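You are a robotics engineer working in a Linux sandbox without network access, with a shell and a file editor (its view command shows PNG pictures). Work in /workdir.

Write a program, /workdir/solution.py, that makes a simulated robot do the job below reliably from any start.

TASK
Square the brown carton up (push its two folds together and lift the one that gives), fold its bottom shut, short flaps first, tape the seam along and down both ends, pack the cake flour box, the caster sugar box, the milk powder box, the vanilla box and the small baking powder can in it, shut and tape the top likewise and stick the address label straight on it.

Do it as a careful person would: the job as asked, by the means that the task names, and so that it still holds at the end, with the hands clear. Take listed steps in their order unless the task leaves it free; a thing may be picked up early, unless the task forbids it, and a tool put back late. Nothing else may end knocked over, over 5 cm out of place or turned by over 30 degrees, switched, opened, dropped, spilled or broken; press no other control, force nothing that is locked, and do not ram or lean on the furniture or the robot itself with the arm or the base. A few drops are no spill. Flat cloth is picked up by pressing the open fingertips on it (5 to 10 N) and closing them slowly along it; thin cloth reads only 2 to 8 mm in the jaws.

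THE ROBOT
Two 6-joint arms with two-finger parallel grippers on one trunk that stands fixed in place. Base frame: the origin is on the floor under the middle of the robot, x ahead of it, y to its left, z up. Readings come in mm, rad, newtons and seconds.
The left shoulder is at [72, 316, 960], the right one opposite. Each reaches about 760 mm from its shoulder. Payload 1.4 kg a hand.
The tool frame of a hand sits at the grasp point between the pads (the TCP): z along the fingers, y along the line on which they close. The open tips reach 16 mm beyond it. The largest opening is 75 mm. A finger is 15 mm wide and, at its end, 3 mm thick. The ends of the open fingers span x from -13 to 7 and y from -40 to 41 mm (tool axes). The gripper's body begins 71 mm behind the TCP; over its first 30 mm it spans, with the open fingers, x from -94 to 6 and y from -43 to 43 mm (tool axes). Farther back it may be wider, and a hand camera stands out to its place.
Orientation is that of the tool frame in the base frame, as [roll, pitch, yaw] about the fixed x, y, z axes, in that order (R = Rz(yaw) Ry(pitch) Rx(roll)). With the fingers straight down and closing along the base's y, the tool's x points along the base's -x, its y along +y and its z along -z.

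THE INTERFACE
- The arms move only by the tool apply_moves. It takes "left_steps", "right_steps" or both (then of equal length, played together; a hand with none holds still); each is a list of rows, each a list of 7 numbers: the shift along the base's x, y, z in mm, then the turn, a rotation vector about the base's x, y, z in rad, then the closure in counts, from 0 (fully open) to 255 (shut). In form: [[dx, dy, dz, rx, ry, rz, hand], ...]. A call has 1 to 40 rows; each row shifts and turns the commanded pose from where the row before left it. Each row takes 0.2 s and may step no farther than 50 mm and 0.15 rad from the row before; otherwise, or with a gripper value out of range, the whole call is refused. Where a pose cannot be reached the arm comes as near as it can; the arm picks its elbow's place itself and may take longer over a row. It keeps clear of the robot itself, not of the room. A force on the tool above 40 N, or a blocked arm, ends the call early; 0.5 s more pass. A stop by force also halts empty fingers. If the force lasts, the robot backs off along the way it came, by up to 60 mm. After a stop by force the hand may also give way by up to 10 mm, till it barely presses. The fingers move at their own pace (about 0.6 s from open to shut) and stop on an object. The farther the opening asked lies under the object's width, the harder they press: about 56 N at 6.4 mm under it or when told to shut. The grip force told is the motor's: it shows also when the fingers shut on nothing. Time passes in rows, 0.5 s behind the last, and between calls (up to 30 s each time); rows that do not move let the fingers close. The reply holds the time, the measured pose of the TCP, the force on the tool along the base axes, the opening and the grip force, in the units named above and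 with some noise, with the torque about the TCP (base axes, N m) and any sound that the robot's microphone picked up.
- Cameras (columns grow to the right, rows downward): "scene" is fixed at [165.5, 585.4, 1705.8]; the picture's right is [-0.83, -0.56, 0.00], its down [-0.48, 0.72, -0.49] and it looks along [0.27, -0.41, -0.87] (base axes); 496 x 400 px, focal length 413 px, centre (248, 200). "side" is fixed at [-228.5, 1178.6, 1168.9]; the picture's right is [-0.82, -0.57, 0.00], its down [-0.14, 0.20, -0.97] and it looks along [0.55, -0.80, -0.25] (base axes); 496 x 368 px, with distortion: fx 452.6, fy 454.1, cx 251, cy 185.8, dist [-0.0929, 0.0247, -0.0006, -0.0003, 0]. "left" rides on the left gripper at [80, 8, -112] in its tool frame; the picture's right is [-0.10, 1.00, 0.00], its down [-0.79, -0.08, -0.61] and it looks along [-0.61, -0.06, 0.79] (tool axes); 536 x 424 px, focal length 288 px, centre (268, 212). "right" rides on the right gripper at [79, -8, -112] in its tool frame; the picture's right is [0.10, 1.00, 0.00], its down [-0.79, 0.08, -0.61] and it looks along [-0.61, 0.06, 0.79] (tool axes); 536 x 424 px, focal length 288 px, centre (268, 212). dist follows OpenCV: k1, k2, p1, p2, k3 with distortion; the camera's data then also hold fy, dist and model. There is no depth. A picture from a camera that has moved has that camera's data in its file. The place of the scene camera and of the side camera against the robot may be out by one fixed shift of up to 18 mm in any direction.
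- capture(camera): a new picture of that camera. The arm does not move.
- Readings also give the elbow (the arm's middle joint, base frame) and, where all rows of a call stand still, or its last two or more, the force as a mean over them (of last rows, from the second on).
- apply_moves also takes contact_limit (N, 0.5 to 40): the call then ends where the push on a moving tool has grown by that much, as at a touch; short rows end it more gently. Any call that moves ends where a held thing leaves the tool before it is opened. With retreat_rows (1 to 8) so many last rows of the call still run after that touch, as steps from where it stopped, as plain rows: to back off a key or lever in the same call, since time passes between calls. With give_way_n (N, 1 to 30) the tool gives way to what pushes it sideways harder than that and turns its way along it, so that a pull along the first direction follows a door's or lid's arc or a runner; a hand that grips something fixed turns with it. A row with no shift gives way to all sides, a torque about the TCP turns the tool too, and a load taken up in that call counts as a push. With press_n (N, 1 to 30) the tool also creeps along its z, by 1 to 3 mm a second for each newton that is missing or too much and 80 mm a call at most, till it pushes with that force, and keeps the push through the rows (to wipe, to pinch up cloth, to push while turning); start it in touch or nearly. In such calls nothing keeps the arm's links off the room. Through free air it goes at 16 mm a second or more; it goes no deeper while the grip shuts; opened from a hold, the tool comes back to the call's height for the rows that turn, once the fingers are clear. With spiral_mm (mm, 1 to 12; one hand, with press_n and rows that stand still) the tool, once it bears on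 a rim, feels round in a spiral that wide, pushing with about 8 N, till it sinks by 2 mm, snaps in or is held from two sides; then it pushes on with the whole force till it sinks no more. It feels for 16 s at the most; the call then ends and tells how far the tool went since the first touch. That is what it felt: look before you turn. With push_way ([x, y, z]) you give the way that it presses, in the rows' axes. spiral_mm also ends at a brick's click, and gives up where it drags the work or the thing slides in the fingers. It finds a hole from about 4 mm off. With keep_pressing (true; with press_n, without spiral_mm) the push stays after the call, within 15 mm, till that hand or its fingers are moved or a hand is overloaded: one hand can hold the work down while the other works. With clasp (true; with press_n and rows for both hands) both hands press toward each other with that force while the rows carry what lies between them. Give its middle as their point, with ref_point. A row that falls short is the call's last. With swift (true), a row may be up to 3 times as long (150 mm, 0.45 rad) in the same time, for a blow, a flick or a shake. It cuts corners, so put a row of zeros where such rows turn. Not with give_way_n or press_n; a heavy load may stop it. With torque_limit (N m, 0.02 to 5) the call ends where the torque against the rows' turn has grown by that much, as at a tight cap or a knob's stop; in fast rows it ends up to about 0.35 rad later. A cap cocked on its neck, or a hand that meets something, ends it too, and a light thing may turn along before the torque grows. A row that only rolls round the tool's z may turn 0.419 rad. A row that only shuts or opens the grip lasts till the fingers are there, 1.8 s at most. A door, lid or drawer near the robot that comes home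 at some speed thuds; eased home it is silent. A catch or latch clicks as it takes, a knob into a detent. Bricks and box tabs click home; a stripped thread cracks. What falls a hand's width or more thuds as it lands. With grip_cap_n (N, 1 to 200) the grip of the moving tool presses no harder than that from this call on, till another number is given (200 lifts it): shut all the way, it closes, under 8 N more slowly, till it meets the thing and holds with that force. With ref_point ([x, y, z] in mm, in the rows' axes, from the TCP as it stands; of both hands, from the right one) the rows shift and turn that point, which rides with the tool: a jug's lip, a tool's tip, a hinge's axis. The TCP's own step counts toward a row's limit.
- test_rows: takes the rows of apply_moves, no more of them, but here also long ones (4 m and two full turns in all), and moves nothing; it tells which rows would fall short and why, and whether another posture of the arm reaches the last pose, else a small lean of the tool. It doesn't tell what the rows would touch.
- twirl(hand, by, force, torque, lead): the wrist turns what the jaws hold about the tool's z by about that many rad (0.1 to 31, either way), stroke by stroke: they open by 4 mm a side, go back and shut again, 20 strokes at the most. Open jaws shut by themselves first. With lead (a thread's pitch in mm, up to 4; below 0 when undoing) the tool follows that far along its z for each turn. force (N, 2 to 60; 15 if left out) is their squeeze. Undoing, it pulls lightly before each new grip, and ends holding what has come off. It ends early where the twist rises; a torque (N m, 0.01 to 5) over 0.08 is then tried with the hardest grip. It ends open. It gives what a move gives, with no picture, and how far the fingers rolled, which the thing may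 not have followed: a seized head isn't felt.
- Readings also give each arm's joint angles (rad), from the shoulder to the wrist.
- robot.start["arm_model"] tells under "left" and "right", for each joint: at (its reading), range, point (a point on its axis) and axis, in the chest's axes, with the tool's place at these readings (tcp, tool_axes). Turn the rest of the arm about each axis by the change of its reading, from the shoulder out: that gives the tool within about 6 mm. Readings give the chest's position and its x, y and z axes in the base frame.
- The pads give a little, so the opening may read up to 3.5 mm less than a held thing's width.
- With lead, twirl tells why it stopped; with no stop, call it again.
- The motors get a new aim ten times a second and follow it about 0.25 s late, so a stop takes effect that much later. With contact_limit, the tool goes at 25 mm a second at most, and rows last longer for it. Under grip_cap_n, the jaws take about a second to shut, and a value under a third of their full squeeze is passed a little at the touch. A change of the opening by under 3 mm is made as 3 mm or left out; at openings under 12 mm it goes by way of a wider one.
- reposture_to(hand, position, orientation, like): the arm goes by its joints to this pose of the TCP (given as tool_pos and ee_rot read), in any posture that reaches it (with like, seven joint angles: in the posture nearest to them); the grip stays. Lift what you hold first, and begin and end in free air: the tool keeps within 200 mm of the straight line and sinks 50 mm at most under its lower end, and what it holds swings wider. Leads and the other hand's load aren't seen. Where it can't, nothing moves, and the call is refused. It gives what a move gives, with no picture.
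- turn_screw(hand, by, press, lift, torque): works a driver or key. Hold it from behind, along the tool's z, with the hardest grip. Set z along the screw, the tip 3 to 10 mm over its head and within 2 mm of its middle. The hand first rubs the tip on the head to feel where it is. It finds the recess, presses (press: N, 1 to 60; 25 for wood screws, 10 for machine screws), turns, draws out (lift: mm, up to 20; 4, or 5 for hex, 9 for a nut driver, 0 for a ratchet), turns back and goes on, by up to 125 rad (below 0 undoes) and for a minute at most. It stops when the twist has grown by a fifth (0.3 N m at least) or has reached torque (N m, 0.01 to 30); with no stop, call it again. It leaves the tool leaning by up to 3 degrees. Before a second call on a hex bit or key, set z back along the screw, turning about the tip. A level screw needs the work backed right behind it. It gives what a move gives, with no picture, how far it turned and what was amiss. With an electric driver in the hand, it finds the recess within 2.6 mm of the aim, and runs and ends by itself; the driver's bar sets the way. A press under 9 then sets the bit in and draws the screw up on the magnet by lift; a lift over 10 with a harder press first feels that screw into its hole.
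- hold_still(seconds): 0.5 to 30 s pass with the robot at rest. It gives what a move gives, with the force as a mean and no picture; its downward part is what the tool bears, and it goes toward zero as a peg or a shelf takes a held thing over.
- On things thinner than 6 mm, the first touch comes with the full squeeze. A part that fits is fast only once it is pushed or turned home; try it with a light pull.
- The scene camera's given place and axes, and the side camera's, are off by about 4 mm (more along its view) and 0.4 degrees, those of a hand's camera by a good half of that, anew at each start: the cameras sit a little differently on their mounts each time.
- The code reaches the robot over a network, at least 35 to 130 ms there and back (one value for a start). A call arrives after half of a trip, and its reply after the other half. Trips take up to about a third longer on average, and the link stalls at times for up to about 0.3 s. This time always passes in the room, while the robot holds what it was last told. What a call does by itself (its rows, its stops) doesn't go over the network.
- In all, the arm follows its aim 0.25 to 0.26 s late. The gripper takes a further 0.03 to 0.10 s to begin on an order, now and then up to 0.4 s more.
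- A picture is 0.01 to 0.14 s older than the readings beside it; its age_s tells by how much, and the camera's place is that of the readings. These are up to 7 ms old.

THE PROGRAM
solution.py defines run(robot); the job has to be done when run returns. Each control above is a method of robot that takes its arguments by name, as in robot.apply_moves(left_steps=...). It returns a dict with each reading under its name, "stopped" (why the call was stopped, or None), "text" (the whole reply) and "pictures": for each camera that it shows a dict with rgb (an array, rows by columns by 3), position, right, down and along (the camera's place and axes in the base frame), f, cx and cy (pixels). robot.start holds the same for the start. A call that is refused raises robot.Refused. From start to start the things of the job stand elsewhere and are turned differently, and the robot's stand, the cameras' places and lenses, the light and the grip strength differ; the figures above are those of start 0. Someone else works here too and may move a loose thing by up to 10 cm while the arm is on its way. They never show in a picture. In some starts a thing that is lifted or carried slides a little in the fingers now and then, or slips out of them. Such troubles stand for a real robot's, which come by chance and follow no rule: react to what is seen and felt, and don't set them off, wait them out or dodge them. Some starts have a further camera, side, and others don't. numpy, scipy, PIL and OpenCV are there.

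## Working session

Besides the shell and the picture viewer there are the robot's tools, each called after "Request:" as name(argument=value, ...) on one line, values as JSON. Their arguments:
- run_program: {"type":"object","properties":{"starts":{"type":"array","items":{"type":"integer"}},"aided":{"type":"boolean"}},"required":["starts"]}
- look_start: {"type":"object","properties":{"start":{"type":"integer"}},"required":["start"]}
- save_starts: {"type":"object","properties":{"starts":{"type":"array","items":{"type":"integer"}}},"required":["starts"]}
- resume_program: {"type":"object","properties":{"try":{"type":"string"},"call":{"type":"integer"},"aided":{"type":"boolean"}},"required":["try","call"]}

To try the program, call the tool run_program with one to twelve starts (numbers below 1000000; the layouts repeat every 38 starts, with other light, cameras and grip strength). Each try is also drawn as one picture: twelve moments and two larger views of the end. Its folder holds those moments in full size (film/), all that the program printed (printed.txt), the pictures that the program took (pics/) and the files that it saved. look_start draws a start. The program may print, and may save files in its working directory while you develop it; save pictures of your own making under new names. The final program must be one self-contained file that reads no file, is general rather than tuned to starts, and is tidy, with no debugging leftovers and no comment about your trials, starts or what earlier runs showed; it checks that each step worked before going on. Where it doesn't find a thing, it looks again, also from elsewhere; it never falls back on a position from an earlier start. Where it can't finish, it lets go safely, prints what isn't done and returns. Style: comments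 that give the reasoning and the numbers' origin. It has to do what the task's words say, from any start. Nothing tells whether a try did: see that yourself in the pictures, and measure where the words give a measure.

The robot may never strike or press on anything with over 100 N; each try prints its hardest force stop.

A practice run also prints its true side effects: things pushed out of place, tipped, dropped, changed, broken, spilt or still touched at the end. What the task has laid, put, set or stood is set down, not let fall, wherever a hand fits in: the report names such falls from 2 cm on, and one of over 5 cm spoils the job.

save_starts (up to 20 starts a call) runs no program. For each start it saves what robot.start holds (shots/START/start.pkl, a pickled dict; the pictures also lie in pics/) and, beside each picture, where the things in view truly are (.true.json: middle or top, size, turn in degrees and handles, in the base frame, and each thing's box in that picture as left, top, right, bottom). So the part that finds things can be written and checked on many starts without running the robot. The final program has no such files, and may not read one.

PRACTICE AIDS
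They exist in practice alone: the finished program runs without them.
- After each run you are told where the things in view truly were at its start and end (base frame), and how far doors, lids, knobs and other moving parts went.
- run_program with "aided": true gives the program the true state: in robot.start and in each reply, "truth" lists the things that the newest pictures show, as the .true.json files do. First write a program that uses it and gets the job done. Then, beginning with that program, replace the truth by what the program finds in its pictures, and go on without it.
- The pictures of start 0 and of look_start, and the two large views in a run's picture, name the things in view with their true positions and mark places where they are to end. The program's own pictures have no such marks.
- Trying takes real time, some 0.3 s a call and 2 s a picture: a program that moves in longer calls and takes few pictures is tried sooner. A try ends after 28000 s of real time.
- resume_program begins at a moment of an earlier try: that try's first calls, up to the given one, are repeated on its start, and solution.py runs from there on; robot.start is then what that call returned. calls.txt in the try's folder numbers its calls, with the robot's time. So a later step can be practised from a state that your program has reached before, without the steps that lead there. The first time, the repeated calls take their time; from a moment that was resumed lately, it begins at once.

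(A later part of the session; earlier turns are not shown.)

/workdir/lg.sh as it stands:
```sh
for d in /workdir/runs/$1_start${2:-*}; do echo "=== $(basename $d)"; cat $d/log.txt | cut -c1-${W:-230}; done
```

Request:
run_program(starts=[76,81,86,91,96,101,106,111], aided=true)

```text
start 76: the program ran to its end; ended at 1286 s after 695 calls; force stops 0; side effects: none; picture: runs/075_start76/film.png
truly, at the start (base frame, mm): brown carton middle [504.0, 95.0, 742.0], turned -100.0 degrees; cake flour box middle [463.0, 543.0, 764.0], turned 18.0 degrees; brown carton inside top [460.0, 103.0, 818.0], turned -100.0 degrees; caster sugar box middle [489.0, 463.0, 761.0], turned 18.0 degrees; milk powder box middle [470.0, 376.0, 759.0], turned 18.0 degrees; vanilla box middle [496.0, 313.0, 758.0], turned 18.0 degrees; small baking powder can middle [579.0, 376.0, 764.0], turned 18.0 degrees; address label middle [480.0, -429.0, 823.0], turned -81.0 degrees; label feeder middle [506.0, -425.0, 785.0], turned -81.0 degrees; white goods tray middle [497.0, 439.0, 746.0], turned 18.0 degrees; brown carton left bottom flap middle [427.0, 145.0, 748.0], turned to 0.0 degrees (shut 90.0, open 0.0); tape board middle [553.0, -344.0, 744.0], turned -81.0 degrees; brown carton front bottom flap middle [417.0, 111.0, 742.0], turned to 0.0 degrees (shut 90.0, open 0.0); red tape gun middle [544.0, -269.0, 777.0], turned 9.0 degrees; brown carton left wall middle [510.0, 130.0, 748.0], turned to 2.0 degrees (shut 90.0, open 0.0); brown carton right bottom flap middle [388.0, -72.0, 744.0], turned to -0.0 degrees (shut 90.0, open 0.0)
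truly, at the end (base frame, mm): brown carton middle [330.0, 118.0, 792.0], turned 116.0 degrees; cake flour box middle [451.0, 131.0, 768.0], turned -66.0 degrees; brown carton inside top [399.0, 152.0, 748.0], turned 116.0 degrees; caster sugar box middle [382.0, 111.0, 764.0], turned -64.0 degrees; milk powder box middle [338.0, 205.0, 762.0], turned -62.0 degrees; vanilla box middle [405.0, 223.0, 761.0], turned -65.0 degrees; small baking powder can middle [428.0, 165.0, 805.0], turned 52.0 degrees; address label middle [480.0, -429.0, 823.0], turned -81.0 degrees; brown carton front top flap middle [324.0, 115.0, 881.0], turned to -10.8 degrees (shut 90.0, open 0.0); brown carton left top flap middle [458.0, 34.0, 870.0], turned to -35.9 degrees (shut 90.0, open 0.0); brown carton right top flap middle [333.0, 285.0, 856.0], turned to -63.2 degrees (shut 90.0, open 0.0); brown carton left wall middle [447.0, 53.0, 792.0], turned to 87.9 degrees (shut 90.0, open 0.0); brown carton back top flap middle [471.0, 192.0, 881.0], turned to -7.8 degrees (shut 90.0, open 0.0); brown carton right wall middle [349.0, 255.0, 792.0], turned to 87.9 degrees (shut 90.0, open 0.0); brown carton left bottom flap middle [429.0, 87.0, 746.0], turned to 89.8 degrees (shut 90.0, open 0.0); brown carton front bottom flap middle [364.0, 135.0, 742.0], turned to 90.2 degrees (shut 90.0, open 0.0)
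truly, parts that move: brown carton left bottom flap turns from 90 (shut) to 0 (open) degrees: 0 at the start, 0 to 134.9 on the way, 89.8 at the end; brown carton front bottom flap turns from 90 (shut) to 0 (open) degrees: 0 at the start, -1.5 to 90.4 on the way, 90.2 at the end; brown carton left wall turns from 90 (shut) to 0 (open) degrees: 2 at the start, 2 to 135 on the way, 87.9 at the end; brown carton right bottom flap turns from 90 (shut) to 0 (open) degrees: -0 at the start, -0 to 153.3 on the way, 89.8 at the end; brown carton right wall turns from 90 (shut) to 0 (open) degrees: 2 at the start, 2 to 135 on the way, 87.9 at the end; brown carton back bottom flap turns from 90 (shut) to 0 (open) degrees: 0 at the start, -8.5 to 90.4 on the way, 90.1 at the end; brown carton back wall turns from 90 (shut) to 0 (open) degrees: 178 at the start, 45 to 178 on the way, 92.1 at the end; brown carton left top flap turns from 90 (shut) to 0 (open) degrees: 0 at the start, -65.2 to 2.1 on the way, -35.9 at the end

start 81: the program ran to its end; ended at 380 s after 187 calls; force stops 0; side effects: none; picture: runs/075_start81/film.png
truly, at the start (base frame, mm): brown carton middle [459.0, 129.0, 742.0], turned -97.0 degrees; cake flour box middle [605.0, 425.0, 764.0], turned -90.0 degrees; brown carton inside top [415.0, 135.0, 818.0], turned -97.0 degrees; caster sugar box middle [520.0, 425.0, 761.0], turned -90.0 degrees; milk powder box middle [443.0, 470.0, 759.0], turned -90.0 degrees; vanilla box middle [375.0, 465.0, 758.0], turned -90.0 degrees; small baking powder can middle [410.0, 367.0, 764.0], turned -90.0 degrees; address label middle [391.0, -378.0, 823.0], turned -90.0 degrees; label feeder middle [417.0, -377.0, 785.0], turned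 -90.0 degrees; tape board middle [475.0, -305.0, 744.0], turned -90.0 degrees; white goods tray middle [495.0, 425.0, 746.0], turned -90.0 degrees; red tape gun middle [478.0, -230.0, 777.0], turned 0.0 degrees; brown carton left bottom flap middle [379.0, 175.0, 748.0], turned to 0.0 degrees (shut 90.0, open 0.0); brown carton front bottom flap middle [371.0, 140.0, 742.0], turned to 0.0 degrees (shut 90.0, open 0.0); brown carton left wall middle [464.0, 164.0, 748.0], turned to 2.0 degrees (shut 90.0, open 0.0); brown carton right bottom flap middle [352.0, -44.0, 744.0], turned to -0.0 degrees (shut 90.0, open 0.0)
truly, at the end (base frame, mm): brown carton middle [313.0, 120.0, 866.0], turned -59.0 degrees; cake flour box middle [605.0, 425.0, 764.0], turned -90.0 degrees; brown carton inside top [378.0, 159.0, 911.0], turned -59.0 degrees; caster sugar box middle [520.0, 425.0, 761.0], turned -90.0 degrees; milk powder box middle [443.0, 470.0, 759.0], turned -90.0 degrees; vanilla box middle [375.0, 465.0, 758.0], turned -90.0 degrees; small baking powder can middle [410.0, 367.0, 764.0], turned -90.0 degrees; address label middle [391.0, -378.0, 823.0], turned -90.0 degrees; brown carton front bottom flap middle [312.0, 119.0, 955.0], turned to -1.5 degrees (shut 90.0, open 0.0); brown carton left bottom flap middle [335.0, 227.0, 940.0], turned to 44.5 degrees (shut 90.0, open 0.0); brown carton right bottom flap middle [437.0, 63.0, 951.0], turned to 6.2 degrees (shut 90.0, open 0.0); brown carton left wall middle [323.0, 251.0, 866.0], turned to 86.0 degrees (shut 90.0, open 0.0); brown carton right wall middle [439.0, 59.0, 866.0], turned to 86.0 degrees (shut 90.0, open 0.0); brown carton back bottom flap middle [452.0, 192.0, 955.0], turned to -5.7 degrees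 (shut 90.0, open 0.0); brown carton back wall middle [449.0, 190.0, 866.0], turned to 94.0 degrees (shut 90.0, open 0.0); brown carton front top flap middle [314.0, 120.0, 778.0], turned to 1.9 degrees (shut 90.0, open 0.0)
truly, parts that move: brown carton left bottom flap turns from 90 (shut) to 0 (open) degrees: 0 at the start, 0 to 60.8 on the way, 44.5 at the end; brown carton front bottom flap turns from 90 (shut) to 0 (open) degrees: 0 at the start, -2.8 to 7.5 on the way, -1.5 at the end; brown carton left wall turns from 90 (shut) to 0 (open) degrees: 2 at the start, 2 to 135 on the way, 86 at the end; brown carton right bottom flap turns from 90 (shut) to 0 (open) degrees: -0 at the start, -0 to 11.6 on the way, 6.2 at the end; brown carton left top flap turns from 90 (shut) to 0 (open) degrees: 0 at the start, 0 to 0 on the way, -0 at the end; brown carton right wall turns from 90 (shut) to 0 (open) degrees: 2 at the start, 2 to 135 on the way, 86 at the end; brown carton back bottom flap turns from 90 (shut) to 0 (open) degrees: 0 at the start, -17.2 to 1.1 on the way, -5.7 at the end; brown carton back wall turns from 90 (shut) to 0 (open) degrees: 178 at the start, 45 to 178 on the way, 94 at the end

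start 86: the program ran to its end; ended at 374 s after 179 calls; force stops 0; side effects: none; picture: runs/075_start86/film.png
truly, at the start (base frame, mm): brown carton middle [501.0, 2.0, 742.0], turned -90.0 degrees; cake flour box middle [638.0, 292.0, 764.0], turned -91.0 degrees; brown carton inside top [456.0, 1.0, 818.0], turned -90.0 degrees; caster sugar box middle [553.0, 293.0, 761.0], turned -91.0 degrees; milk powder box middle [477.0, 339.0, 759.0], turned -91.0 degrees; vanilla box middle [409.0, 335.0, 758.0], turned -91.0 degrees; small baking powder can middle [443.0, 236.0, 764.0], turned -91.0 degrees; address label middle [482.0, -497.0, 823.0], turned -86.0 degrees; brown carton back bottom flap middle [413.0, -149.0, 751.0], turned to 0.0 degrees (shut 90.0, open 0.0); brown carton front bottom flap middle [412.0, 1.0, 742.0], turned to 0.0 degrees (shut 90.0, open 0.0); brown carton left bottom flap middle [415.0, 36.0, 748.0], turned to 0.0 degrees (shut 90.0, open 0.0); brown carton back wall middle [502.0, -148.0, 751.0], turned to 178.0 degrees (shut 90.0, open 0.0); brown carton left wall middle [500.0, 37.0, 748.0], turned to 2.0 degrees (shut 90.0, open 0.0); brown carton back top flap middle [590.0, -147.0, 751.0], turned to 0.0 degrees (shut 90.0, open 0.0); brown carton front top flap middle [589.0, 2.0, 742.0], turned to 0.0 degrees (shut 90.0, open 0.0); brown carton left top flap middle [585.0, 38.0, 748.0], turned to 0.0 degrees (shut 90.0, open 0.0)
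truly, at the end (base frame, mm): brown carton middle [394.0, 35.0, 866.0], turned -70.0 degrees; cake flour box middle [638.0, 292.0, 764.0], turned -91.0 degrees; brown carton inside top [467.0, 61.0, 911.0], turned -70.0 degrees; caster sugar box middle [553.0, 293.0, 761.0], turned -91.0 degrees; milk powder box middle [477.0, 339.0, 759.0], turned -91.0 degrees; vanilla box middle [409.0, 335.0, 758.0], turned -91.0 degrees; small baking powder can middle [443.0, 236.0, 764.0], turned -91.0 degrees; address label middle [482.0, -497.0, 823.0], turned -86.0 degrees; brown carton front bottom flap middle [393.0, 35.0, 955.0], turned to -1.5 degrees (shut 90.0, open 0.0); brown carton right bottom flap middle [505.0, -45.0, 951.0], turned to 5.7 degrees (shut 90.0, open 0.0); brown carton left bottom flap middle [437.0, 136.0, 941.0], turned to 44.1 degrees (shut 90.0, open 0.0); brown carton back bottom flap middle [542.0, 78.0, 955.0], turned to -0.0 degrees (shut 90.0, open 0.0); brown carton right wall middle [507.0, -49.0, 866.0], turned to 86.0 degrees (shut 90.0, open 0.0); brown carton left wall middle [430.0, 162.0, 866.0], turned to 86.0 degrees (shut 90.0, open 0.0); brown carton back wall middle [542.0, 78.0, 866.0], turned to 94.0 degrees (shut 90.0, open 0.0); brown carton front top flap middle [395.0, 35.0, 778.0], turned to 0.6 degrees (shut 90.0, open 0.0)
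truly, parts that move: brown carton back bottom flap turns from 90 (shut) to 0 (open) degrees: 0 at the start, -2.9 to 1.5 on the way, -0 at the end; brown carton front bottom flap turns from 90 (shut) to 0 (open) degrees: 0 at the start, -2.4 to 0.1 on the way, -1.5 at the end; brown carton left bottom flap turns from 90 (shut) to 0 (open) degrees: 0 at the start, 0 to 54.2 on the way, 44.1 at the end; brown carton back wall turns from 90 (shut) to 0 (open) degrees: 178 at the start, 45 to 178 on the way, 94 at the end; brown carton left wall turns from 90 (shut) to 0 (open) degrees: 2 at the start, 2 to 135 on the way, 86 at the end; brown carton back top flap turns from 90 (shut) to 0 (open) degrees: 0 at the start, 0 to 0 on the way, 0 at the end; brown carton front top flap turns from 90 (shut) to 0 (open) degrees: 0 at the start, -1 to 1.8 on the way, 0.6 at the end; brown carton left top flap turns from 90 (shut) to 0 (open) degrees: 0 at the start, 0 to 0.6 on the way, 0.6 at the end

start 91: the program ran to its end; ended at 132 s after 71 calls; force stops 0; side effects: kit carton is still touched; kit carton back is still touched; picture: runs/075_start91/film.png
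truly, at the start (base frame, mm): brown carton middle [400.0, 148.0, 742.0], turned -92.0 degrees; cake flour box middle [384.0, 379.0, 764.0], turned 172.0 degrees; brown carton inside top [356.0, 149.0, 818.0], turned -92.0 degrees; caster sugar box middle [396.0, 463.0, 761.0], turned 172.0 degrees; milk powder box middle [452.0, 533.0, 759.0], turned 172.0 degrees; vanilla box middle [456.0, 601.0, 758.0], turned 172.0 degrees; small baking powder can middle [354.0, 581.0, 764.0], turned 172.0 degrees; address label middle [375.0, -378.0, 823.0], turned -88.0 degrees; label feeder middle [401.0, -377.0, 785.0], turned -88.0 degrees; tape board middle [457.0, -303.0, 744.0], turned -88.0 degrees; red tape gun middle [459.0, -228.0, 777.0], turned 2.0 degrees; white goods tray middle [399.0, 488.0, 746.0], turned 172.0 degrees; brown carton right bottom flap middle [308.0, -34.0, 744.0], turned to -0.0 degrees (shut 90.0, open 0.0); brown carton right wall middle [393.0, -37.0, 744.0], turned to 2.0 degrees (shut 90.0, open 0.0); brown carton back bottom flap middle [305.0, 1.0, 751.0], turned to 0.0 degrees (shut 90.0, open 0.0); brown carton right top flap middle [478.0, -41.0, 744.0], turned to -0.0 degrees (shut 90.0, open 0.0)
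truly, at the end (base frame, mm): brown carton middle [402.0, 154.0, 742.0], turned -93.0 degrees; cake flour box middle [384.0, 379.0, 764.0], turned 172.0 degrees; brown carton inside top [358.0, 157.0, 819.0], turned -93.0 degrees; caster sugar box middle [396.0, 463.0, 761.0], turned 172.0 degrees; milk powder box middle [452.0, 533.0, 759.0], turned 172.0 degrees; vanilla box middle [456.0, 601.0, 758.0], turned 172.0 degrees; small baking powder can middle [354.0, 581.0, 764.0], turned 172.0 degrees; address label middle [375.0, -378.0, 823.0], turned -88.0 degrees; brown carton left bottom flap middle [320.0, 194.0, 753.0], turned to 0.0 degrees (shut 90.0, open 0.0); brown carton right bottom flap middle [307.0, -26.0, 749.0], turned to -0.0 degrees (shut 90.0, open 0.0); brown carton left wall middle [404.0, 189.0, 753.0], turned to 5.3 degrees (shut 90.0, open 0.0); brown carton right wall middle [392.0, -31.0, 749.0], turned to 5.3 degrees (shut 90.0, open 0.0); brown carton front bottom flap middle [314.0, 159.0, 742.0], turned to 0.0 degrees (shut 90.0, open 0.0); brown carton back bottom flap middle [305.0, 10.0, 760.0], turned to 0.0 degrees (shut 90.0, open 0.0); brown carton back wall middle [394.0, 5.0, 760.0], turned to 174.7 degrees (shut 90.0, open 0.0); brown carton left top flap middle [489.0, 184.0, 752.0], turned to 0.0 degrees (shut 90.0, open 0.0)
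truly, parts that move: brown carton right bottom flap turns from 90 (shut) to 0 (open) degrees: -0 at the start, -0 to -0 on the way, -0 at the end; brown carton right wall turns from 90 (shut) to 0 (open) degrees: 2 at the start, 2 to 5.3 on the way, 5.3 at the end; brown carton back bottom flap turns from 90 (shut) to 0 (open) degrees: 0 at the start, 0 to 0 on the way, 0 at the end; brown carton right top flap turns from 90 (shut) to 0 (open) degrees: -0 at the start, -0 to -0 on the way, -0 at the end; brown carton left bottom flap turns from 90 (shut) to 0 (open) degrees: 0 at the start, 0 to 0 on the way, 0 at the end; brown carton front bottom flap turns from 90 (shut) to 0 (open) degrees: 0 at the start, 0 to 0 on the way, 0 at the end; brown carton left wall turns from 90 (shut) to 0 (open) degrees: 2 at the start, 2 to 5.3 on the way, 5.3 at the end; brown carton left top flap turns from 90 (shut) to 0 (open) degrees: 0 at the start, 0 to 0 on the way, 0 at the end

start 96: the program ran to its end; ended at 1631 s after 812 calls; force stops 1, the hardest at 40 N; side effects: vanilla box was let fall 2 cm into its place; picture: runs/075_start96/film.png
truly, at the start (base frame, mm): brown carton middle [415.0, 173.0, 742.0], turned -100.0 degrees; cake flour box middle [505.0, 425.0, 764.0], turned -90.0 degrees; brown carton inside top [371.0, 180.0, 818.0], turned -100.0 degrees; caster sugar box middle [420.0, 425.0, 761.0], turned -90.0 degrees; milk powder box middle [343.0, 470.0, 759.0], turned -90.0 degrees; vanilla box middle [275.0, 465.0, 758.0], turned -90.0 degrees; small baking powder can middle [310.0, 367.0, 764.0], turned -90.0 degrees; address label middle [320.0, -359.0, 823.0], turned -90.0 degrees; brown carton back bottom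 flap middle [303.0, 40.0, 751.0], turned to 0.0 degrees (shut 90.0, open 0.0); brown carton back wall middle [390.0, 25.0, 751.0], turned to 178.0 degrees (shut 90.0, open 0.0); brown carton front bottom flap middle [328.0, 188.0, 742.0], turned to 0.0 degrees (shut 90.0, open 0.0); brown carton left bottom flap middle [337.0, 222.0, 748.0], turned to 0.0 degrees (shut 90.0, open 0.0); white goods tray middle [395.0, 425.0, 746.0], turned -90.0 degrees; brown carton back top flap middle [478.0, 11.0, 751.0], turned to 0.0 degrees (shut 90.0, open 0.0); brown carton left wall middle [421.0, 208.0, 748.0], turned to 2.0 degrees (shut 90.0, open 0.0); brown carton front top flap middle [503.0, 158.0, 742.0], turned to 0.0 degrees (shut 90.0, open 0.0)
truly, at the end (base frame, mm): brown carton middle [356.0, 170.0, 792.0], turned 109.0 degrees; cake flour box middle [478.0, 164.0, 768.0], turned 105.0 degrees; brown carton inside top [429.0, 195.0, 748.0], turned 109.0 degrees; caster sugar box middle [409.0, 151.0, 764.0], turned 111.0 degrees; milk powder box middle [362.0, 241.0, 762.0], turned 108.0 degrees; vanilla box middle [432.0, 272.0, 761.0], turned 112.0 degrees; small baking powder can middle [465.0, 210.0, 804.0], turned -82.0 degrees; address label middle [320.0, -359.0, 823.0], turned -90.0 degrees; brown carton front top flap middle [392.0, 183.0, 843.0], turned to 90.1 degrees (shut 90.0, open 0.0); brown carton left top flap middle [453.0, 125.0, 839.0], turned to 90.0 degrees (shut 90.0, open 0.0); brown carton right top flap middle [405.0, 265.0, 839.0], turned to 90.0 degrees (shut 90.0, open 0.0); brown carton left wall middle [465.0, 89.0, 792.0], turned to 89.8 degrees (shut 90.0, open 0.0); brown carton back top flap middle [465.0, 208.0, 843.0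], turned to 90.3 degrees (shut 90.0, open 0.0); brown carton right wall middle [393.0, 301.0, 792.0], turned to 89.8 degrees (shut 90.0, open 0.0); brown carton left bottom flap middle [453.0, 125.0, 745.0], turned to 89.7 degrees (shut 90.0, open 0.0); brown carton front bottom flap middle [392.0, 183.0, 742.0], turned to 90.0 degrees (shut 90.0, open 0.0)
truly, parts that move: brown carton back bottom flap turns from 90 (shut) to 0 (open) degrees: 0 at the start, -17.8 to 90.3 on the way, 90 at the end; brown carton back wall turns from 90 (shut) to 0 (open) degrees: 178 at the start, 45 to 178 on the way, 90.2 at the end; brown carton front bottom flap turns from 90 (shut) to 0 (open) degrees: 0 at the start, -2 to 90.3 on the way, 90 at the end; brown carton left bottom flap turns from 90 (shut) to 0 (open) degrees: 0 at the start, 0 to 140.7 on the way, 89.7 at the end; brown carton back top flap turns from 90 (shut) to 0 (open) degrees: 0 at the start, -18.5 to 90.4 on the way, 90.3 at the end; brown carton left wall turns from 90 (shut) to 0 (open) degrees: 2 at the start, 2 to 135 on the way, 89.8 at the end; brown carton front top flap turns from 90 (shut) to 0 (open) degrees: 0 at the start, -23.3 to 90.3 on the way, 90.1 at the end; brown carton left top flap turns from 90 (shut) to 0 (open) degrees: 0 at the start, -61.8 to 125.7 on the way, 90 at the end

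start 101: the program ran to its end; ended at 904 s after 459 calls; force stops 1, the hardest at 43 N; side effects: kit carton right top is still touched; kit carton right is still touched; vanilla box was let fall 2 cm into its place; picture: runs/075_start101/film.png
truly, at the start (base frame, mm): brown carton middle [463.0, 92.0, 742.0], turned -115.0 degrees; cake flour box middle [529.0, 359.0, 764.0], turned -92.0 degrees; brown carton inside top [422.0, 111.0, 818.0], turned -115.0 degrees; caster sugar box middle [444.0, 362.0, 761.0], turned -92.0 degrees; milk powder box middle [369.0, 409.0, 759.0], turned -92.0 degrees; vanilla box middle [301.0, 407.0, 758.0], turned -92.0 degrees; small baking powder can middle [333.0, 308.0, 764.0], turned -92.0 degrees; address label middle [416.0, -470.0, 823.0], turned -79.0 degrees; brown carton back bottom flap middle [319.0, -6.0, 751.0], turned to 0.0 degrees (shut 90.0, open 0.0); brown carton right bottom flap middle [308.0, -39.0, 744.0], turned to -0.0 degrees (shut 90.0, open 0.0); brown carton back wall middle [399.0, -43.0, 751.0], turned to 178.0 degrees (shut 90.0, open 0.0); brown carton right wall middle [384.0, -75.0, 744.0], turned to 2.0 degrees (shut 90.0, open 0.0); brown carton front bottom flap middle [382.0, 130.0, 742.0], turned to 0.0 degrees (shut 90.0, open 0.0); brown carton left bottom flap middle [401.0, 160.0, 748.0], turned to 0.0 degrees (shut 90.0, open 0.0); brown carton back top flap middle [480.0, -81.0, 751.0], turned to 0.0 degrees (shut 90.0, open 0.0); brown carton right top flap middle [461.0, -111.0, 744.0], turned to -0.0 degrees (shut 90.0, open 0.0)
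truly, at the end (base frame, mm): brown carton middle [375.0, -27.0, 792.0], turned 107.0 degrees; cake flour box middle [498.0, -35.0, 767.0], turned -73.0 degrees; brown carton inside top [449.0, -4.0, 748.0], turned 107.0 degrees; caster sugar box middle [425.0, -38.0, 764.0], turned -72.0 degrees; milk powder box middle [396.0, 59.0, 762.0], turned 108.0 degrees; vanilla box middle [464.0, 80.0, 761.0], turned 112.0 degrees; small baking powder can middle [333.0, 308.0, 764.0], turned -92.0 degrees; address label middle [416.0, -470.0, 823.0], turned -79.0 degrees; brown carton right wall middle [414.0, 106.0, 792.0], turned to 87.4 degrees (shut 90.0, open 0.0); brown carton right bottom flap middle [427.0, 70.0, 746.0], turned to 89.9 degrees (shut 90.0, open 0.0); brown carton back wall middle [520.0, 26.0, 792.0], turned to 92.6 degrees (shut 90.0, open 0.0); brown carton back bottom flap middle [484.0, 14.0, 742.0], turned to 90.2 degrees (shut 90.0, open 0.0); brown carton right top flap middle [401.0, 141.0, 848.0], turned to -76.2 degrees (shut 90.0, open 0.0); brown carton front bottom flap middle [412.0, -15.0, 742.0], turned to 90.2 degrees (shut 90.0, open 0.0); brown carton back top flap middle [525.0, 27.0, 881.0], turned to -8.6 degrees (shut 90.0, open 0.0); brown carton left bottom flap middle [468.0, -71.0, 746.0], turned to 89.9 degrees (shut 90.0, open 0.0)
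truly, parts that move: brown carton back bottom flap turns from 90 (shut) to 0 (open) degrees: 0 at the start, -15.2 to 90.4 on the way, 90.2 at the end; brown carton right bottom flap turns from 90 (shut) to 0 (open) degrees: -0 at the start, -0 to 152.2 on the way, 89.9 at the end; brown carton back wall turns from 90 (shut) to 0 (open) degrees: 178 at the start, 45 to 178 on the way, 92.6 at the end; brown carton right wall turns from 90 (shut) to 0 (open) degrees: 2 at the start, 2 to 135 on the way, 87.4 at the end; brown carton front bottom flap turns from 90 (shut) to 0 (open) degrees: 0 at the start, -1.5 to 90.4 on the way, 90.2 at the end; brown carton left bottom flap turns from 90 (shut) to 0 (open) degrees: 0 at the start, 0 to 139.9 on the way, 89.9 at the end; brown carton back top flap turns from 90 (shut) to 0 (open) degrees: 0 at the start, -20.3 to 7.3 on the way, -8.6 at the end; brown carton right top flap turns from 90 (shut) to 0 (open) degrees: -0 at the start, -76.2 to 0.1 on the way, -76.2 at the end

start 106: the program ran to its end; ended at 700 s after 355 calls; force stops 0; side effects: none; picture: runs/075_start106/film.png
truly, at the start (base frame, mm): brown carton middle [469.0, -35.0, 742.0], turned -110.0 degrees; cake flour box middle [426.0, 235.0, 764.0], turned 176.0 degrees; brown carton inside top [427.0, -20.0, 818.0], turned -110.0 degrees; caster sugar box middle [432.0, 320.0, 761.0], turned 176.0 degrees; milk powder box middle [483.0, 394.0, 759.0], turned 176.0 degrees; vanilla box middle [483.0, 462.0, 758.0], turned 176.0 degrees; small baking powder can middle [382.0, 434.0, 764.0], turned 176.0 degrees; address label middle [456.0, -552.0, 823.0], turned -85.0 degrees; label feeder middle [481.0, -550.0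, 785.0], turned -85.0 degrees; brown carton right wall middle [407.0, -210.0, 744.0], turned to 2.0 degrees (shut 90.0, open 0.0); brown carton right bottom flap middle [327.0, -181.0, 744.0], turned to -0.0 degrees (shut 90.0, open 0.0); red tape gun middle [531.0, -398.0, 777.0], turned 5.0 degrees; tape board middle [534.0, -473.0, 744.0], turned -85.0 degrees; brown carton right top flap middle [487.0, -238.0, 744.0], turned to -0.0 degrees (shut 90.0, open 0.0); brown carton back wall middle [419.0, -176.0, 751.0], turned to 178.0 degrees (shut 90.0, open 0.0); brown carton back bottom flap middle [335.0, -147.0, 751.0], turned to 0.0 degrees (shut 90.0, open 0.0)
truly, at the end (base frame, mm): brown carton middle [407.0, -46.0, 866.0], turned -73.0 degrees; cake flour box middle [426.0, 235.0, 764.0], turned 176.0 degrees; brown carton inside top [480.0, -23.0, 911.0], turned -73.0 degrees; caster sugar box middle [432.0, 320.0, 761.0], turned 176.0 degrees; milk powder box middle [483.0, 394.0, 759.0], turned 176.0 degrees; vanilla box middle [483.0, 462.0, 758.0], turned 176.0 degrees; small baking powder can middle [382.0, 434.0, 764.0], turned 176.0 degrees; address label middle [455.0, -552.0, 823.0], turned -85.0 degrees; brown carton front bottom flap middle [443.0, -35.0, 917.0], turned to 90.4 degrees (shut 90.0, open 0.0); brown carton left bottom flap middle [458.0, 46.0, 912.0], turned to 91.3 degrees (shut 90.0, open 0.0); brown carton right bottom flap middle [503.0, -95.0, 911.0], turned to 92.7 degrees (shut 90.0, open 0.0); brown carton left wall middle [447.0, 82.0, 866.0], turned to 88.8 degrees (shut 90.0, open 0.0); brown carton right wall middle [514.0, -131.0, 866.0], turned to 88.8 degrees (shut 90.0, open 0.0); brown carton back bottom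 flap middle [518.0, -14.0, 917.0], turned to 90.4 degrees (shut 90.0, open 0.0); brown carton front top flap middle [407.0, -46.0, 778.0], turned to 0.3 degrees (shut 90.0, open 0.0); brown carton back wall middle [554.0, -3.0, 866.0], turned to 91.2 degrees (shut 90.0, open 0.0)
truly, parts that move: brown carton right wall turns from 90 (shut) to 0 (open) degrees: 2 at the start, 2 to 135 on the way, 88.8 at the end; brown carton right bottom flap turns from 90 (shut) to 0 (open) degrees: -0 at the start, -0 to 153.5 on the way, 92.7 at the end; brown carton right top flap turns from 90 (shut) to 0 (open) degrees: -0 at the start, -0.1 to -0 on the way, -0.1 at the end; brown carton back wall turns from 90 (shut) to 0 (open) degrees: 178 at the start, 45 to 178 on the way, 91.2 at the end; brown carton back bottom flap turns from 90 (shut) to 0 (open) degrees: 0 at the start, -2.2 to 90.5 on the way, 90.4 at the end; brown carton back top flap turns from 90 (shut) to 0 (open) degrees: 0 at the start, 0 to 7.9 on the way, 2.1 at the end; brown carton left bottom flap turns from 90 (shut) to 0 (open) degrees: 0 at the start, 0 to 136.1 on the way, 91.3 at the end; brown carton front bottom flap turns from 90 (shut) to 0 (open) degrees: 0 at the start, -1.5 to 90.4 on the way, 90.4 at the end

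start 111: the program ran to its end; ended at 668 s after 331 calls; force stops 0; side effects: none; picture: runs/075_start111/film.png
truly, at the start (base frame, mm): brown carton middle [437.0, 12.0, 742.0], turned -89.0 degrees; cake flour box middle [389.0, 282.0, 764.0], turned -177.0 degrees; brown carton inside top [392.0, 11.0, 818.0], turned -89.0 degrees; caster sugar box middle [384.0, 367.0, 761.0], turned -177.0 degrees; milk powder box middle [424.0, 447.0, 759.0], turned -177.0 degrees; vanilla box middle [415.0, 514.0, 758.0], turned -177.0 degrees; small baking powder can middle [320.0, 473.0, 764.0], turned -177.0 degrees; address label middle [370.0, -504.0, 823.0], turned -81.0 degrees; label feeder middle [396.0, -500.0, 785.0], turned -81.0 degrees; red tape gun middle [434.0, -344.0, 777.0], turned 9.0 degrees; tape board middle [443.0, -419.0, 744.0], turned -81.0 degrees; white goods tray middle [383.0, 392.0, 746.0], turned -177.0 degrees; brown carton right bottom flap middle [354.0, -174.0, 744.0], turned to -0.0 degrees (shut 90.0, open 0.0); brown carton back bottom flap middle [349.0, -139.0, 751.0], turned to 0.0 degrees (shut 90.0, open 0.0); brown carton right wall middle [439.0, -173.0, 744.0], turned to 2.0 degrees (shut 90.0, open 0.0); brown carton back wall middle [438.0, -138.0, 751.0], turned to 178.0 degrees (shut 90.0, open 0.0)
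truly, at the end (base frame, mm): brown carton middle [361.0, -1.0, 866.0], turned -64.0 degrees; cake flour box middle [389.0, 282.0, 764.0], turned -177.0 degrees; brown carton inside top [430.0, 33.0, 911.0], turned -64.0 degrees; caster sugar box middle [384.0, 367.0, 761.0], turned -177.0 degrees; milk powder box middle [424.0, 447.0, 759.0], turned -177.0 degrees; vanilla box middle [415.0, 514.0, 758.0], turned -177.0 degrees; small baking powder can middle [320.0, 473.0, 764.0], turned -177.0 degrees; address label middle [370.0, -504.0, 823.0], turned -81.0 degrees; brown carton left bottom flap middle [398.0, 96.0, 913.0], turned to 90.3 degrees (shut 90.0, open 0.0); brown carton front bottom flap middle [395.0, 16.0, 917.0], turned to 90.3 degrees (shut 90.0, open 0.0); brown carton right bottom flap middle [465.0, -36.0, 913.0], turned to 90.4 degrees (shut 90.0, open 0.0); brown carton left wall middle [383.0, 131.0, 866.0], turned to 87.6 degrees (shut 90.0, open 0.0); brown carton back bottom flap middle [468.0, 44.0, 917.0], turned to 90.3 degrees (shut 90.0, open 0.0); brown carton right wall middle [480.0, -71.0, 866.0], turned to 87.6 degrees (shut 90.0, open 0.0); brown carton back wall middle [502.0, 61.0, 866.0], turned to 92.4 degrees (shut 90.0, open 0.0); brown carton left top flap middle [383.0, 131.0, 782.0], turned to 0.0 degrees (shut 90.0, open 0.0)
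truly, parts that move: brown carton right bottom flap turns from 90 (shut) to 0 (open) degrees: -0 at the start, -0 to 149.3 on the way, 90.4 at the end; brown carton back bottom flap turns from 90 (shut) to 0 (open) degrees: 0 at the start, -3.4 to 90.4 on the way, 90.3 at the end; brown carton right wall turns from 90 (shut) to 0 (open) degrees: 2 at the start, 2 to 135 on the way, 87.6 at the end; brown carton back wall turns from 90 (shut) to 0 (open) degrees: 178 at the start, 45 to 178 on the way, 92.4 at the end; brown carton right top flap turns from 90 (shut) to 0 (open) degrees: -0 at the start, -0 to -0 on the way, 0 at the end; brown carton back top flap turns from 90 (shut) to 0 (open) degrees: 0 at the start, 0 to 8.5 on the way, 1.1 at the end; brown carton left bottom flap turns from 90 (shut) to 0 (open) degrees: 0 at the start, 0 to 143.2 on the way, 90.3 at the end; brown carton left wall turns from 90 (shut) to 0 (open) degrees: 2 at the start, 2 to 135 on the way, 87.6 at the end
```

```bash
cd /workdir && W=190 bash lg.sh 075 76; W=190 bash lg.sh 075 96
```

```text
=== 075_start76
frame [ 8.1 -2.  -1. ] can(-1,-1) gun(1,1) flour(1,-0) sugar(0,0) powder(-0,1) vanilla(-0,0) label(-0,-0) carton(0,-1)
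edge 344.29917940303983 views 20 carton (499,12,746) az79 sk2 0,0,0,0
-- finding the things cpu 30s == ck1 call 34 t77
#49 release_gun:4 gun (598,-320,780) az-60 m0.93/1v 0s d(1,-3,3) yaw0.6 tilt0
-- readying the tape gun cpu 1s == ck2 call 50 t105
#89 find_lying:1 carton (525,94,820) az83 sk92 0,0,0,0 m0.65/2v 1s d(1,2,1) r(0,0,0.5) sk0 0,0,?,0
-- squaring the carton up cpu 2s == ck3 call 90 t172
#106 handle:19 carton (474,28,866) az112 sk88 -1,-0,1,-5 m0.65/2v 1s d(3,3,-0) r(0,0,0.8) sk-0 -1,-0,1,-2
-- standing it up cpu 10s == ck4 call 107 t213
#119 fold_short_flaps:17 carton (478,38,864) az114 sk87 81,93,1,-9 m0.61/2v 1s d(2,2,-2) r(0,0,0.6) sk-0 -0,0,2,-6
#131 act:7 carton (478,-22,865) az116 sk88 81,92,0,-9 m0.62/2v 1s d(3,1,-1) r(0,0,0.7) sk-1 -1,-1,2,-5
   c 140 crease:16 [45.] d(3,1,-1) r(0,0,0.7) sk-1 -12,-10,2,-5 
#154 crease:31 carton (480,-21,866) az117 sk87 89,93,41,-7 m0.59/2v 1s d(2,2,-0) r(0,1,0.4) sk-0 1,1,1,-4
#170 crease:31 carton (484,-22,865) az118 sk88 88,92,41,28 m0.58/2v 2s d(1,2,-1) r(0,1,0.6) sk-0 0,-1,0,-1
#182 flatten:15 carton (489,-22,865) az117 sk87 90,92,45,48 m0.61/2v 1s d(2,3,-2) r(-0,1,0.5) sk-0 1,-0,-2,-0
-- folding the bottom shut cpu 12s == ck5 call 183 t387
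#186 take_gun:1 gun (598,-320,779) az-60 m0.94/1v 0s d(1,-4,2) yaw0.5 tilt0
#230 release_gun:4 gun (589,-320,780) az-61 m0.93/1v 0s d(1,-2,3) yaw0.4 tilt0
   tape #############   tape ###..
   tape #############   tape ###..
While trying to tape the seam: the tape has not taken everywhere.
#241 attempt:11 carton (492,-23,866) az116 sk87 90,90,90,90 m0.57/2v 1s d(2,0,-0) r(-0,1,0.3) sk-1 -0,-3,-0,-0
#244 take_gun:1 gun (588,-320,780) az-61 m0.93/1v 0s d(1,-3,3) yaw0.4 tilt0
   hold 261 m0.42 [-7.4 -2.7  8.3]
#285 release_gun:4 gun (593,-319,780) az-61 m0.92/1v 0s d(0,-3,3) yaw0.5 tilt0
   tape #############   tape ####.
   tape #############   tape ####.
While trying to tape the seam: the tape has not taken everywhere.
#296 attempt:11 carton (492,-22,867) az116 sk87 90,90,90,90 m0.58/2v 1s d(2,0,0) r(0,1,0.3) sk-1 -0,-3,-0,-0
#299 take_gun:1 gun (594,-320,780) az-61 m0.93/1v 0s d(1,-3,3) yaw0.6 tilt0
#344 release_gun:4 gun (596,-318,780) az-60 m0.93/1v 0s d(1,-3,3) yaw0.6 tilt0
   tape #############   tape #####
#351 tape_right_half:13 carton (494,-21,867) az116 sk87 90,90,90,90 m0.58/2v 1s d(3,1,0) r(0,1,0.4) sk-1 -1,-3,-0,-0
#363 act:7 carton (528,32,865) az-151 sk88 90,90,90,90 m0.55/2v 1s d(1,-3,-1) r(0,0,0.3) sk0 -0,-3,-0,-0
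#375 act:7 carton (509,8,865) az-73 sk88 90,90,90,90 m0.55/2v 1s d(4,1,-2) r(-0,1,-0.1) sk0 -0,-2,-0,-0
#378 take_gun:1 gun (596,-319,780) az-60 m0.94/1v 0s d(0,-4,3) yaw0.6 tilt0
   hold 397 m0.42 [-8.7 -2.9  7.3]
#423 release_gun:4 gun (594,-319,780) az-61 m0.93/1v 0s d(0,-3,3) yaw0.4 tilt0
   tape #############   tape ###..
   tape #############   tape #####
#433 tape_right_half:13 carton (511,9,866) az107 sk88 90,90,90,90 m0.56/2v 1s d(3,2,-0) r(-0,1,0.3) sk-0 -2,-0,-0,-0
-- taping the bottom cpu 20s == ck6 call 434 t844
#452 find_either_way_up:1 carton (389,168,794) az121 sk92 18,-1,1,-3 m0.64/2v 4s d(1,0,1) r(-0,0,-0.2) sk0 1,-2,-0,-2
-- turning the carton over cpu 6s == ck7 call 453 t884
#467 spread_long_flaps:14 carton (392,167,793) az114 sk92 16,1,-10,-10 m0.62/2v 1s d(3,-1,1) r(0,0,0.1) sk-0 -1,-0,1,-1
#480 splay_short_flaps:15 carton (405,168,794) az116 sk91 -36,-35,-11,-9 m0.59/2v 1s d(1,-1,2) r(1,0,0.3) sk-1 -3,1,0,-0
#505 pack:39 carton (405,168,794) az116 sk92 -37,-35,-9,-9 m0.59/2v 1s d(2,-0,1) r(1,0,0.4) sk-0 -3,1,2,-1
#529 pack:39 carton (404,168,793) az115 sk92 -36,-35,-11,-10 m0.60/2v 1s d(0,-1,1) r(1,1,0.2) sk-1 -3,1,0,-2
   c 541 pack:21 [27.] d(-3,10,1) r(0,0,1.3) sk-1 -3,1,0,-2 the carton is not where it was
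While trying to pack the milk powder box: the carton is not where it was.
#553 look_for:1 carton (406,159,794) az114 sk92 -34,-36,-11,-10 m0.59/2v 2s d(-1,0,1) r(0,0,0.3) sk-0 -1,0,-0,-1
#559 look_for:3 powder (485,364,757) az15 m0.70/2v 0s d(1,0,-2) yaw0.1 tilt0
#582 pack:39 carton (409,146,794) az115 sk92 -35,-36,-11,-10 m0.58/2v 1s d(0,0,1) r(0,0,0.3) sk-0 -1,0,0,-1
   c 586 pack:9 [28.] d(-1,-0,-0) yaw0.1 tilt0 the vanilla box is not where it was
While trying to pack the vanilla box: the fingers missed it.
#600 look_for:1 carton (411,146,794) az116 sk92 -16,-36,-11,-9 m0.53/2v 1s d(2,-0,1) r(0,0,0.8) sk-0 35,0,-0,-1 BAD
#606 look_for:3 vanilla (509,303,758) az16 m0.59/2v 0s d(-1,1,-0) yaw-1.3 tilt0
While trying to pack the vanilla box: the fingers missed it.
#623 look_for:1 carton (408,146,794) az115 sk92 -44,-36,-11,-9 m0.52/2v 1s d(-1,1,1) r(0,0,0.5) sk0 19,0,-0,-1 BAD
#629 look_for:3 vanilla (509,307,758) az17 m0.52/2v 0s d(-1,1,-0) yaw-0.9 tilt0
#653 pack:39 carton (411,146,793) az116 sk92 87,-35,-10,-10 m0.57/2v 1s d(3,0,1) r(0,0,0.7) sk-1 150,1,1,-2 BAD
   c 657 pack:9 [45.] d(1,-0,-2) yaw-16.9 tilt0 
#678 pack:39 carton (411,145,793) az115 sk91 87,-36,-10,-10 m0.56/2v 1s d(2,-0,0) r(0,0,0.4) sk-1 150,0,1,-2 BAD
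-- packing cpu 29s == ck8 call 679 t1269
While trying to move the carton: the fingers cannot get at the carton's ends.
#684 attempt:11 carton (411,144,794) az115 sk91 88,-35,-10,-10 m0.55/2v 1s d(2,-1,1) r(0,0,0.5) sk-1 151,0,0,-2 BAD
While trying to move the carton: the fingers cannot get at the carton's ends.
#689 attempt:11 carton (410,145,794) az116 sk91 88,-35,-10,-9 m0.56/2v 1s d(2,-0,1) r(1,0,0.6) sk-1 151,1,0,-1 BAD
While trying to move the carton: the fingers cannot get at the carton's ends.
#694 attempt:11 carton (410,145,794) az115 sk91 88,-35,-10,-9 m0.55/2v 1s d(2,-0,1) r(0,0,0.5) sk-1 151,0,1,-2 BAD
FAILED folding the top shut Trouble('could not move the carton') ['shut_top:2721', 'attempt:1510']
=== 075_start96
frame [-4.7 -6.1  2.3] can(-1,1) gun(-1,-1) flour(2,0) sugar(0,0) powder(-0,0) vanilla(-0,0) label(1,-2) carton(0,-0)
edge 117.15140774466262 views 20 carton (393,109,746) az83 sk2 0,0,0,0
-- finding the things cpu 30s == ck1 call 34 t84
#49 release_gun:4 gun (511,-250,778) az-57 m0.94/1v 0s d(0,-2,1) yaw0.0 tilt0
-- readying the tape gun cpu 1s == ck2 call 50 t112
While trying to square the carton up: the fingers are not on the folds.
#71 find_lying:1 carton (396,113,746) az85 sk2 0,0,0,0 m0.52/2v 1s d(0,-5,-0) r(-0,-0,0.2) sk0 0,?,0,0
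#104 find_lying:1 carton (409,195,818) az88 sk91 0,0,0,0 m0.51/2v 1s d(3,-0,-1) r(0,0,0.4) sk-1 -1,0,?,0
-- squaring the carton up cpu 4s == ck3 call 105 t213
#121 handle:19 carton (381,144,866) az118 sk75 1,-1,1,-7 m0.62/2v 1s d(7,0,-0) r(-0,0,0.0) sk-0 -1,-1,0,-2
-- standing it up cpu 8s == ck4 call 122 t254
#136 handle:19 carton (418,63,865) az114 sk79 1,-1,0,-6 m0.64/2v 1s d(8,-2,-1) r(-1,0,-0.9) sk0 -0,-1,0,-1
#151 handle:19 carton (430,48,865) az113 sk92 1,-1,-0,-7 m0.62/2v 1s d(6,-3,-2) r(-1,0,-0.7) sk0 -1,-1,1,-2
#163 fold_short_flaps:17 carton (436,48,864) az116 sk90 86,91,1,-9 m0.57/2v 1s d(7,-2,-3) r(-0,0,0.3) sk1 1,1,2,-4
   c 167 crease:16 [30.] d(7,-2,-3) r(-1,0,0.3) sk1 1,1,2,-4 the carton is not where it was
#179 crease:31 carton (442,53,865) az116 sk88 89,91,43,-7 m0.57/2v 2s d(6,-0,-1) r(-0,0,-0.2) sk-0 1,2,2,-2
#194 crease:31 carton (447,56,863) az116 sk89 88,88,40,29 m0.53/2v 2s d(6,1,-4) r(-1,1,-0.1) sk-0 1,-1,-0,-0
#206 flatten:15 carton (456,57,864) az115 sk88 85,89,40,48 m0.51/2v 1s d(5,-0,-2) r(-1,1,-0.4) sk0 -3,-1,-7,1
While trying to press the long flaps down: the long flaps stand up too far.
#211 attempt:11 carton (457,57,864) az115 sk88 86,90,41,48 m0.51/2v 1s d(5,-1,-2) r(-1,1,-0.4) sk0 -2,0,-5,1
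-- folding the bottom shut cpu 17s == ck5 call 212 t461
#215 take_gun:1 gun (512,-250,778) az-57 m0.93/1v 0s d(0,-2,1) yaw0.0 tilt0
#259 release_gun:4 gun (509,-246,778) az-58 m0.94/1v 0s d(-0,-1,1) yaw-0.2 tilt0
   tape #############   tape ##...
   tape #############   tape #####
#269 tape_right_half:13 carton (458,59,863) az115 sk87 90,90,90,90 m0.56/2v 1s d(6,0,-3) r(-1,1,-0.1) sk0 -0,-0,-0,-0
#281 act:7 carton (481,111,864) az-162 sk88 90,90,90,90 m0.54/2v 2s d(7,-1,-2) r(-1,1,-0.1) sk0 0,0,-0,-0
#293 act:7 carton (470,99,863) az-149 sk87 90,90,90,90 m0.57/2v 1s d(5,-3,-3) r(-0,0,-0.0) sk0 0,0,-0,-0
#305 act:7 carton (416,57,864) az-70 sk88 90,90,90,90 m0.55/2v 1s d(7,-1,-2) r(-1,0,-0.2) sk0 0,0,-0,-0
#308 take_gun:1 gun (509,-247,778) az-58 m0.93/1v 0s d(-0,-2,1) yaw-0.1 tilt0
While trying to take the tape gun: the fingers missed the gun's handle.
#323 attempt:11 gun (544,-241,778) az-64 m0.97/1v 0s d(1,-2,1) yaw-0.0 tilt0
#326 take_gun:1 gun (544,-240,777) az-63 m0.95/1v 0s d(1,-0,0) yaw0.4 tilt0
#371 release_gun:4 gun (509,-247,778) az-58 m0.94/1v 0s d(0,-1,1) yaw-0.2 tilt0
   tape #############   tape #....
   tape #############   tape #####
#381 tape_right_half:13 carton (416,57,864) az110 sk88 90,90,90,90 m0.53/2v 1s d(6,-1,-2) r(-1,1,-0.2) sk0 -0,0,-0,-0
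-- taping the bottom cpu 17s == ck6 call 382 t783
#399 find_either_way_up:1 carton (414,62,792) az102 sk93 1,-1,-0,1 m0.61/2v 2s d(6,-1,-1) r(-1,1,-1.0) sk0 0,-2,-1,0
-- turning the carton over cpu 5s == ck7 call 400 t821
#414 spread_long_flaps:14 carton (416,56,792) az95 sk93 1,-1,-11,-8 m0.62/2v 1s d(5,-3,-0) r(-1,1,-1.1) sk0 1,-2,-1,-0
#426 splay_short_flaps:15 carton (419,54,793) az100 sk91 -37,-34,-11,-6 m0.52/2v 1s d(2,-2,1) r(-1,1,-0.4) sk-1 -1,1,-0,2
   c 439 pack:21 [31.] d(2,-2,1) r(-1,1,-0.4) sk-1 -1,1,-0,2 the carton is not where it was
#450 pack:39 carton (420,52,793) az100 sk92 -40,-33,-11,-6 m0.58/2v 1s d(3,-4,1) r(0,1,0.2) sk-0 -4,1,-0,1
   c 464 pack:21 [28.] d(3,-3,1) r(0,1,0.2) sk-0 -4,1,-0,1 the carton is not where it was
#475 pack:39 carton (422,52,792) az100 sk92 -41,-33,-11,-7 m0.57/2v 1s d(4,-4,-0) r(0,1,-0.1) sk-0 -5,1,-1,1
#500 pack:39 carton (425,35,793) az101 sk92 -40,-33,-11,-6 m0.55/2v 1s d(3,-3,1) r(-0,1,-0.1) sk-0 -4,1,-1,1
#525 pack:39 carton (441,14,793) az97 sk93 -38,-34,-11,-6 m0.54/2v 1s d(3,-2,1) r(-0,1,-0.5) sk0 -1,0,-1,1
   c 529 pack:9 [43.] d(1,-2,-1) yaw87.9 tilt0 
#550 pack:39 carton (440,15,793) az97 sk93 -37,-35,-11,-7 m0.51/2v 1s d(2,-2,0) r(-1,1,-0.6) sk0 -1,-1,-0,1
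-- packing cpu 19s == ck8 call 551 t1096
#563 fold_short_flaps:17 carton (442,14,790) az98 sk94 74,76,-9,-11 m0.59/2v 1s d(4,-2,-2) r(-1,0,-0.1) sk1 1,1,1,-3
#586 crease:31 carton (446,19,792) az94 sk94 84,90,38,-9 m0.60/2v 1s d(4,-2,-1) r(-0,0,-0.2) sk1 2,1,2,-1
#602 crease:31 carton (420,26,791) az94 sk91 85,85,31,27 m0.56/2v 2s d(3,-1,-1) r(0,1,0.3) sk0 1,0,2,-0
#614 flatten:15 carton (421,30,793) az92 sk90 86,88,36,27 m0.53/2v 1s d(1,2,0) r(-1,1,-0.8) sk0 1,3,1,0
While trying to press the long flaps down: the long flaps stand up too far.
#619 attempt:11 carton (424,30,792) az92 sk90 86,88,37,27 m0.55/2v 1s d(4,2,-1) r(-1,1,-0.6) sk-0 0,3,2,0
   c 624 act:3 [32.] d(4,2,-1) r(-1,1,-0.7) sk-0 0,3,2,? the carton is not where it was
#631 act:7 carton (431,62,791) az104 sk90 87,87,37,27 m0.55/2v 2s d(4,-1,-1) r(-1,1,-0.5) sk0 1,2,2,0
#643 flatten:15 carton (446,72,793) az99 sk89 88,89,49,49 m0.53/2v 1s d(1,1,1) r(-1,0,-1.1) sk-1 1,2,3,3
-- folding the top shut cpu 17s == ck9 call 644 t1320
#647 take_gun:1 gun (509,-248,778) az-58 m0.93/1v 0s d(0,-2,1) yaw-0.1 tilt0
   hold 667 m0.39 [ 3.1  0.5 19.6]
   hold 683 m0.39 [ 6.7  0.  16.4]
#693 release_gun:4 gun (509,-248,778) az-58 m0.93/1v 0s d(1,-2,1) yaw0.2 tilt0
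   tape #############   tape .....
   tape #############   tape .....
While trying to tape the seam: the tape has not taken everywhere.
#704 attempt:11 carton (449,72,791) az99 sk90 90,90,90,90 m0.53/2v 1s d(4,1,-1) r(-1,1,-0.7) sk0 0,0,0,-0
#707 take_gun:1 gun (509,-248,778) az-58 m0.94/1v 0s d(1,-2,1) yaw0.2 tilt0
#753 release_gun:4 gun (509,-248,778) az-58 m0.95/1v 0s d(0,-2,1) yaw0.7 tilt0
   tape .....########   tape .....
   tape .....########   tape .....
While trying to tape the seam: the tape has not taken everywhere.
#764 attempt:11 carton (421,205,790) az111 sk91 90,90,90,90 m0.56/2v 2s d(4,0,-3) r(-1,1,-0.2) sk0 0,0,-0,-0
#767 take_gun:1 gun (510,-248,778) az-58 m0.94/1v 0s d(0,-2,1) yaw0.8 tilt0
   hold 786 m0.38 [ 3.  -0.1 15.3]
   ! 790 run_strip:15 heard: rip | stopped in row 6 (left hand): the force on the tool passed its limit at 40 N (the readings are from after the stop); the commanded pose is now the measured
   hold 796 m0.13 [ 3.  -0.1 15.3]
#806 release_gun:4 gun (523,-276,778) az-55 m0.58/1v 0s d(-5,14,1) yaw1.6 tilt0 BAD
While trying to tape the seam: stopped in row 6 (left hand): the force on the tool passed its limit at 40 N (the readings are from after the stop); the commanded pose is now the measured one
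#811 attempt:11 carton (420,205,789) az110 sk91 90,90,90,90 m0.52/2v 1s d(4,-1,-3) r(-1,0,-0.6) sk1 0,0,-0,-0
FAILED taping the top Trouble('could not tape the seam') ['tape_top:2726', 'tape_seam:2183', 'attempt:1510']
```

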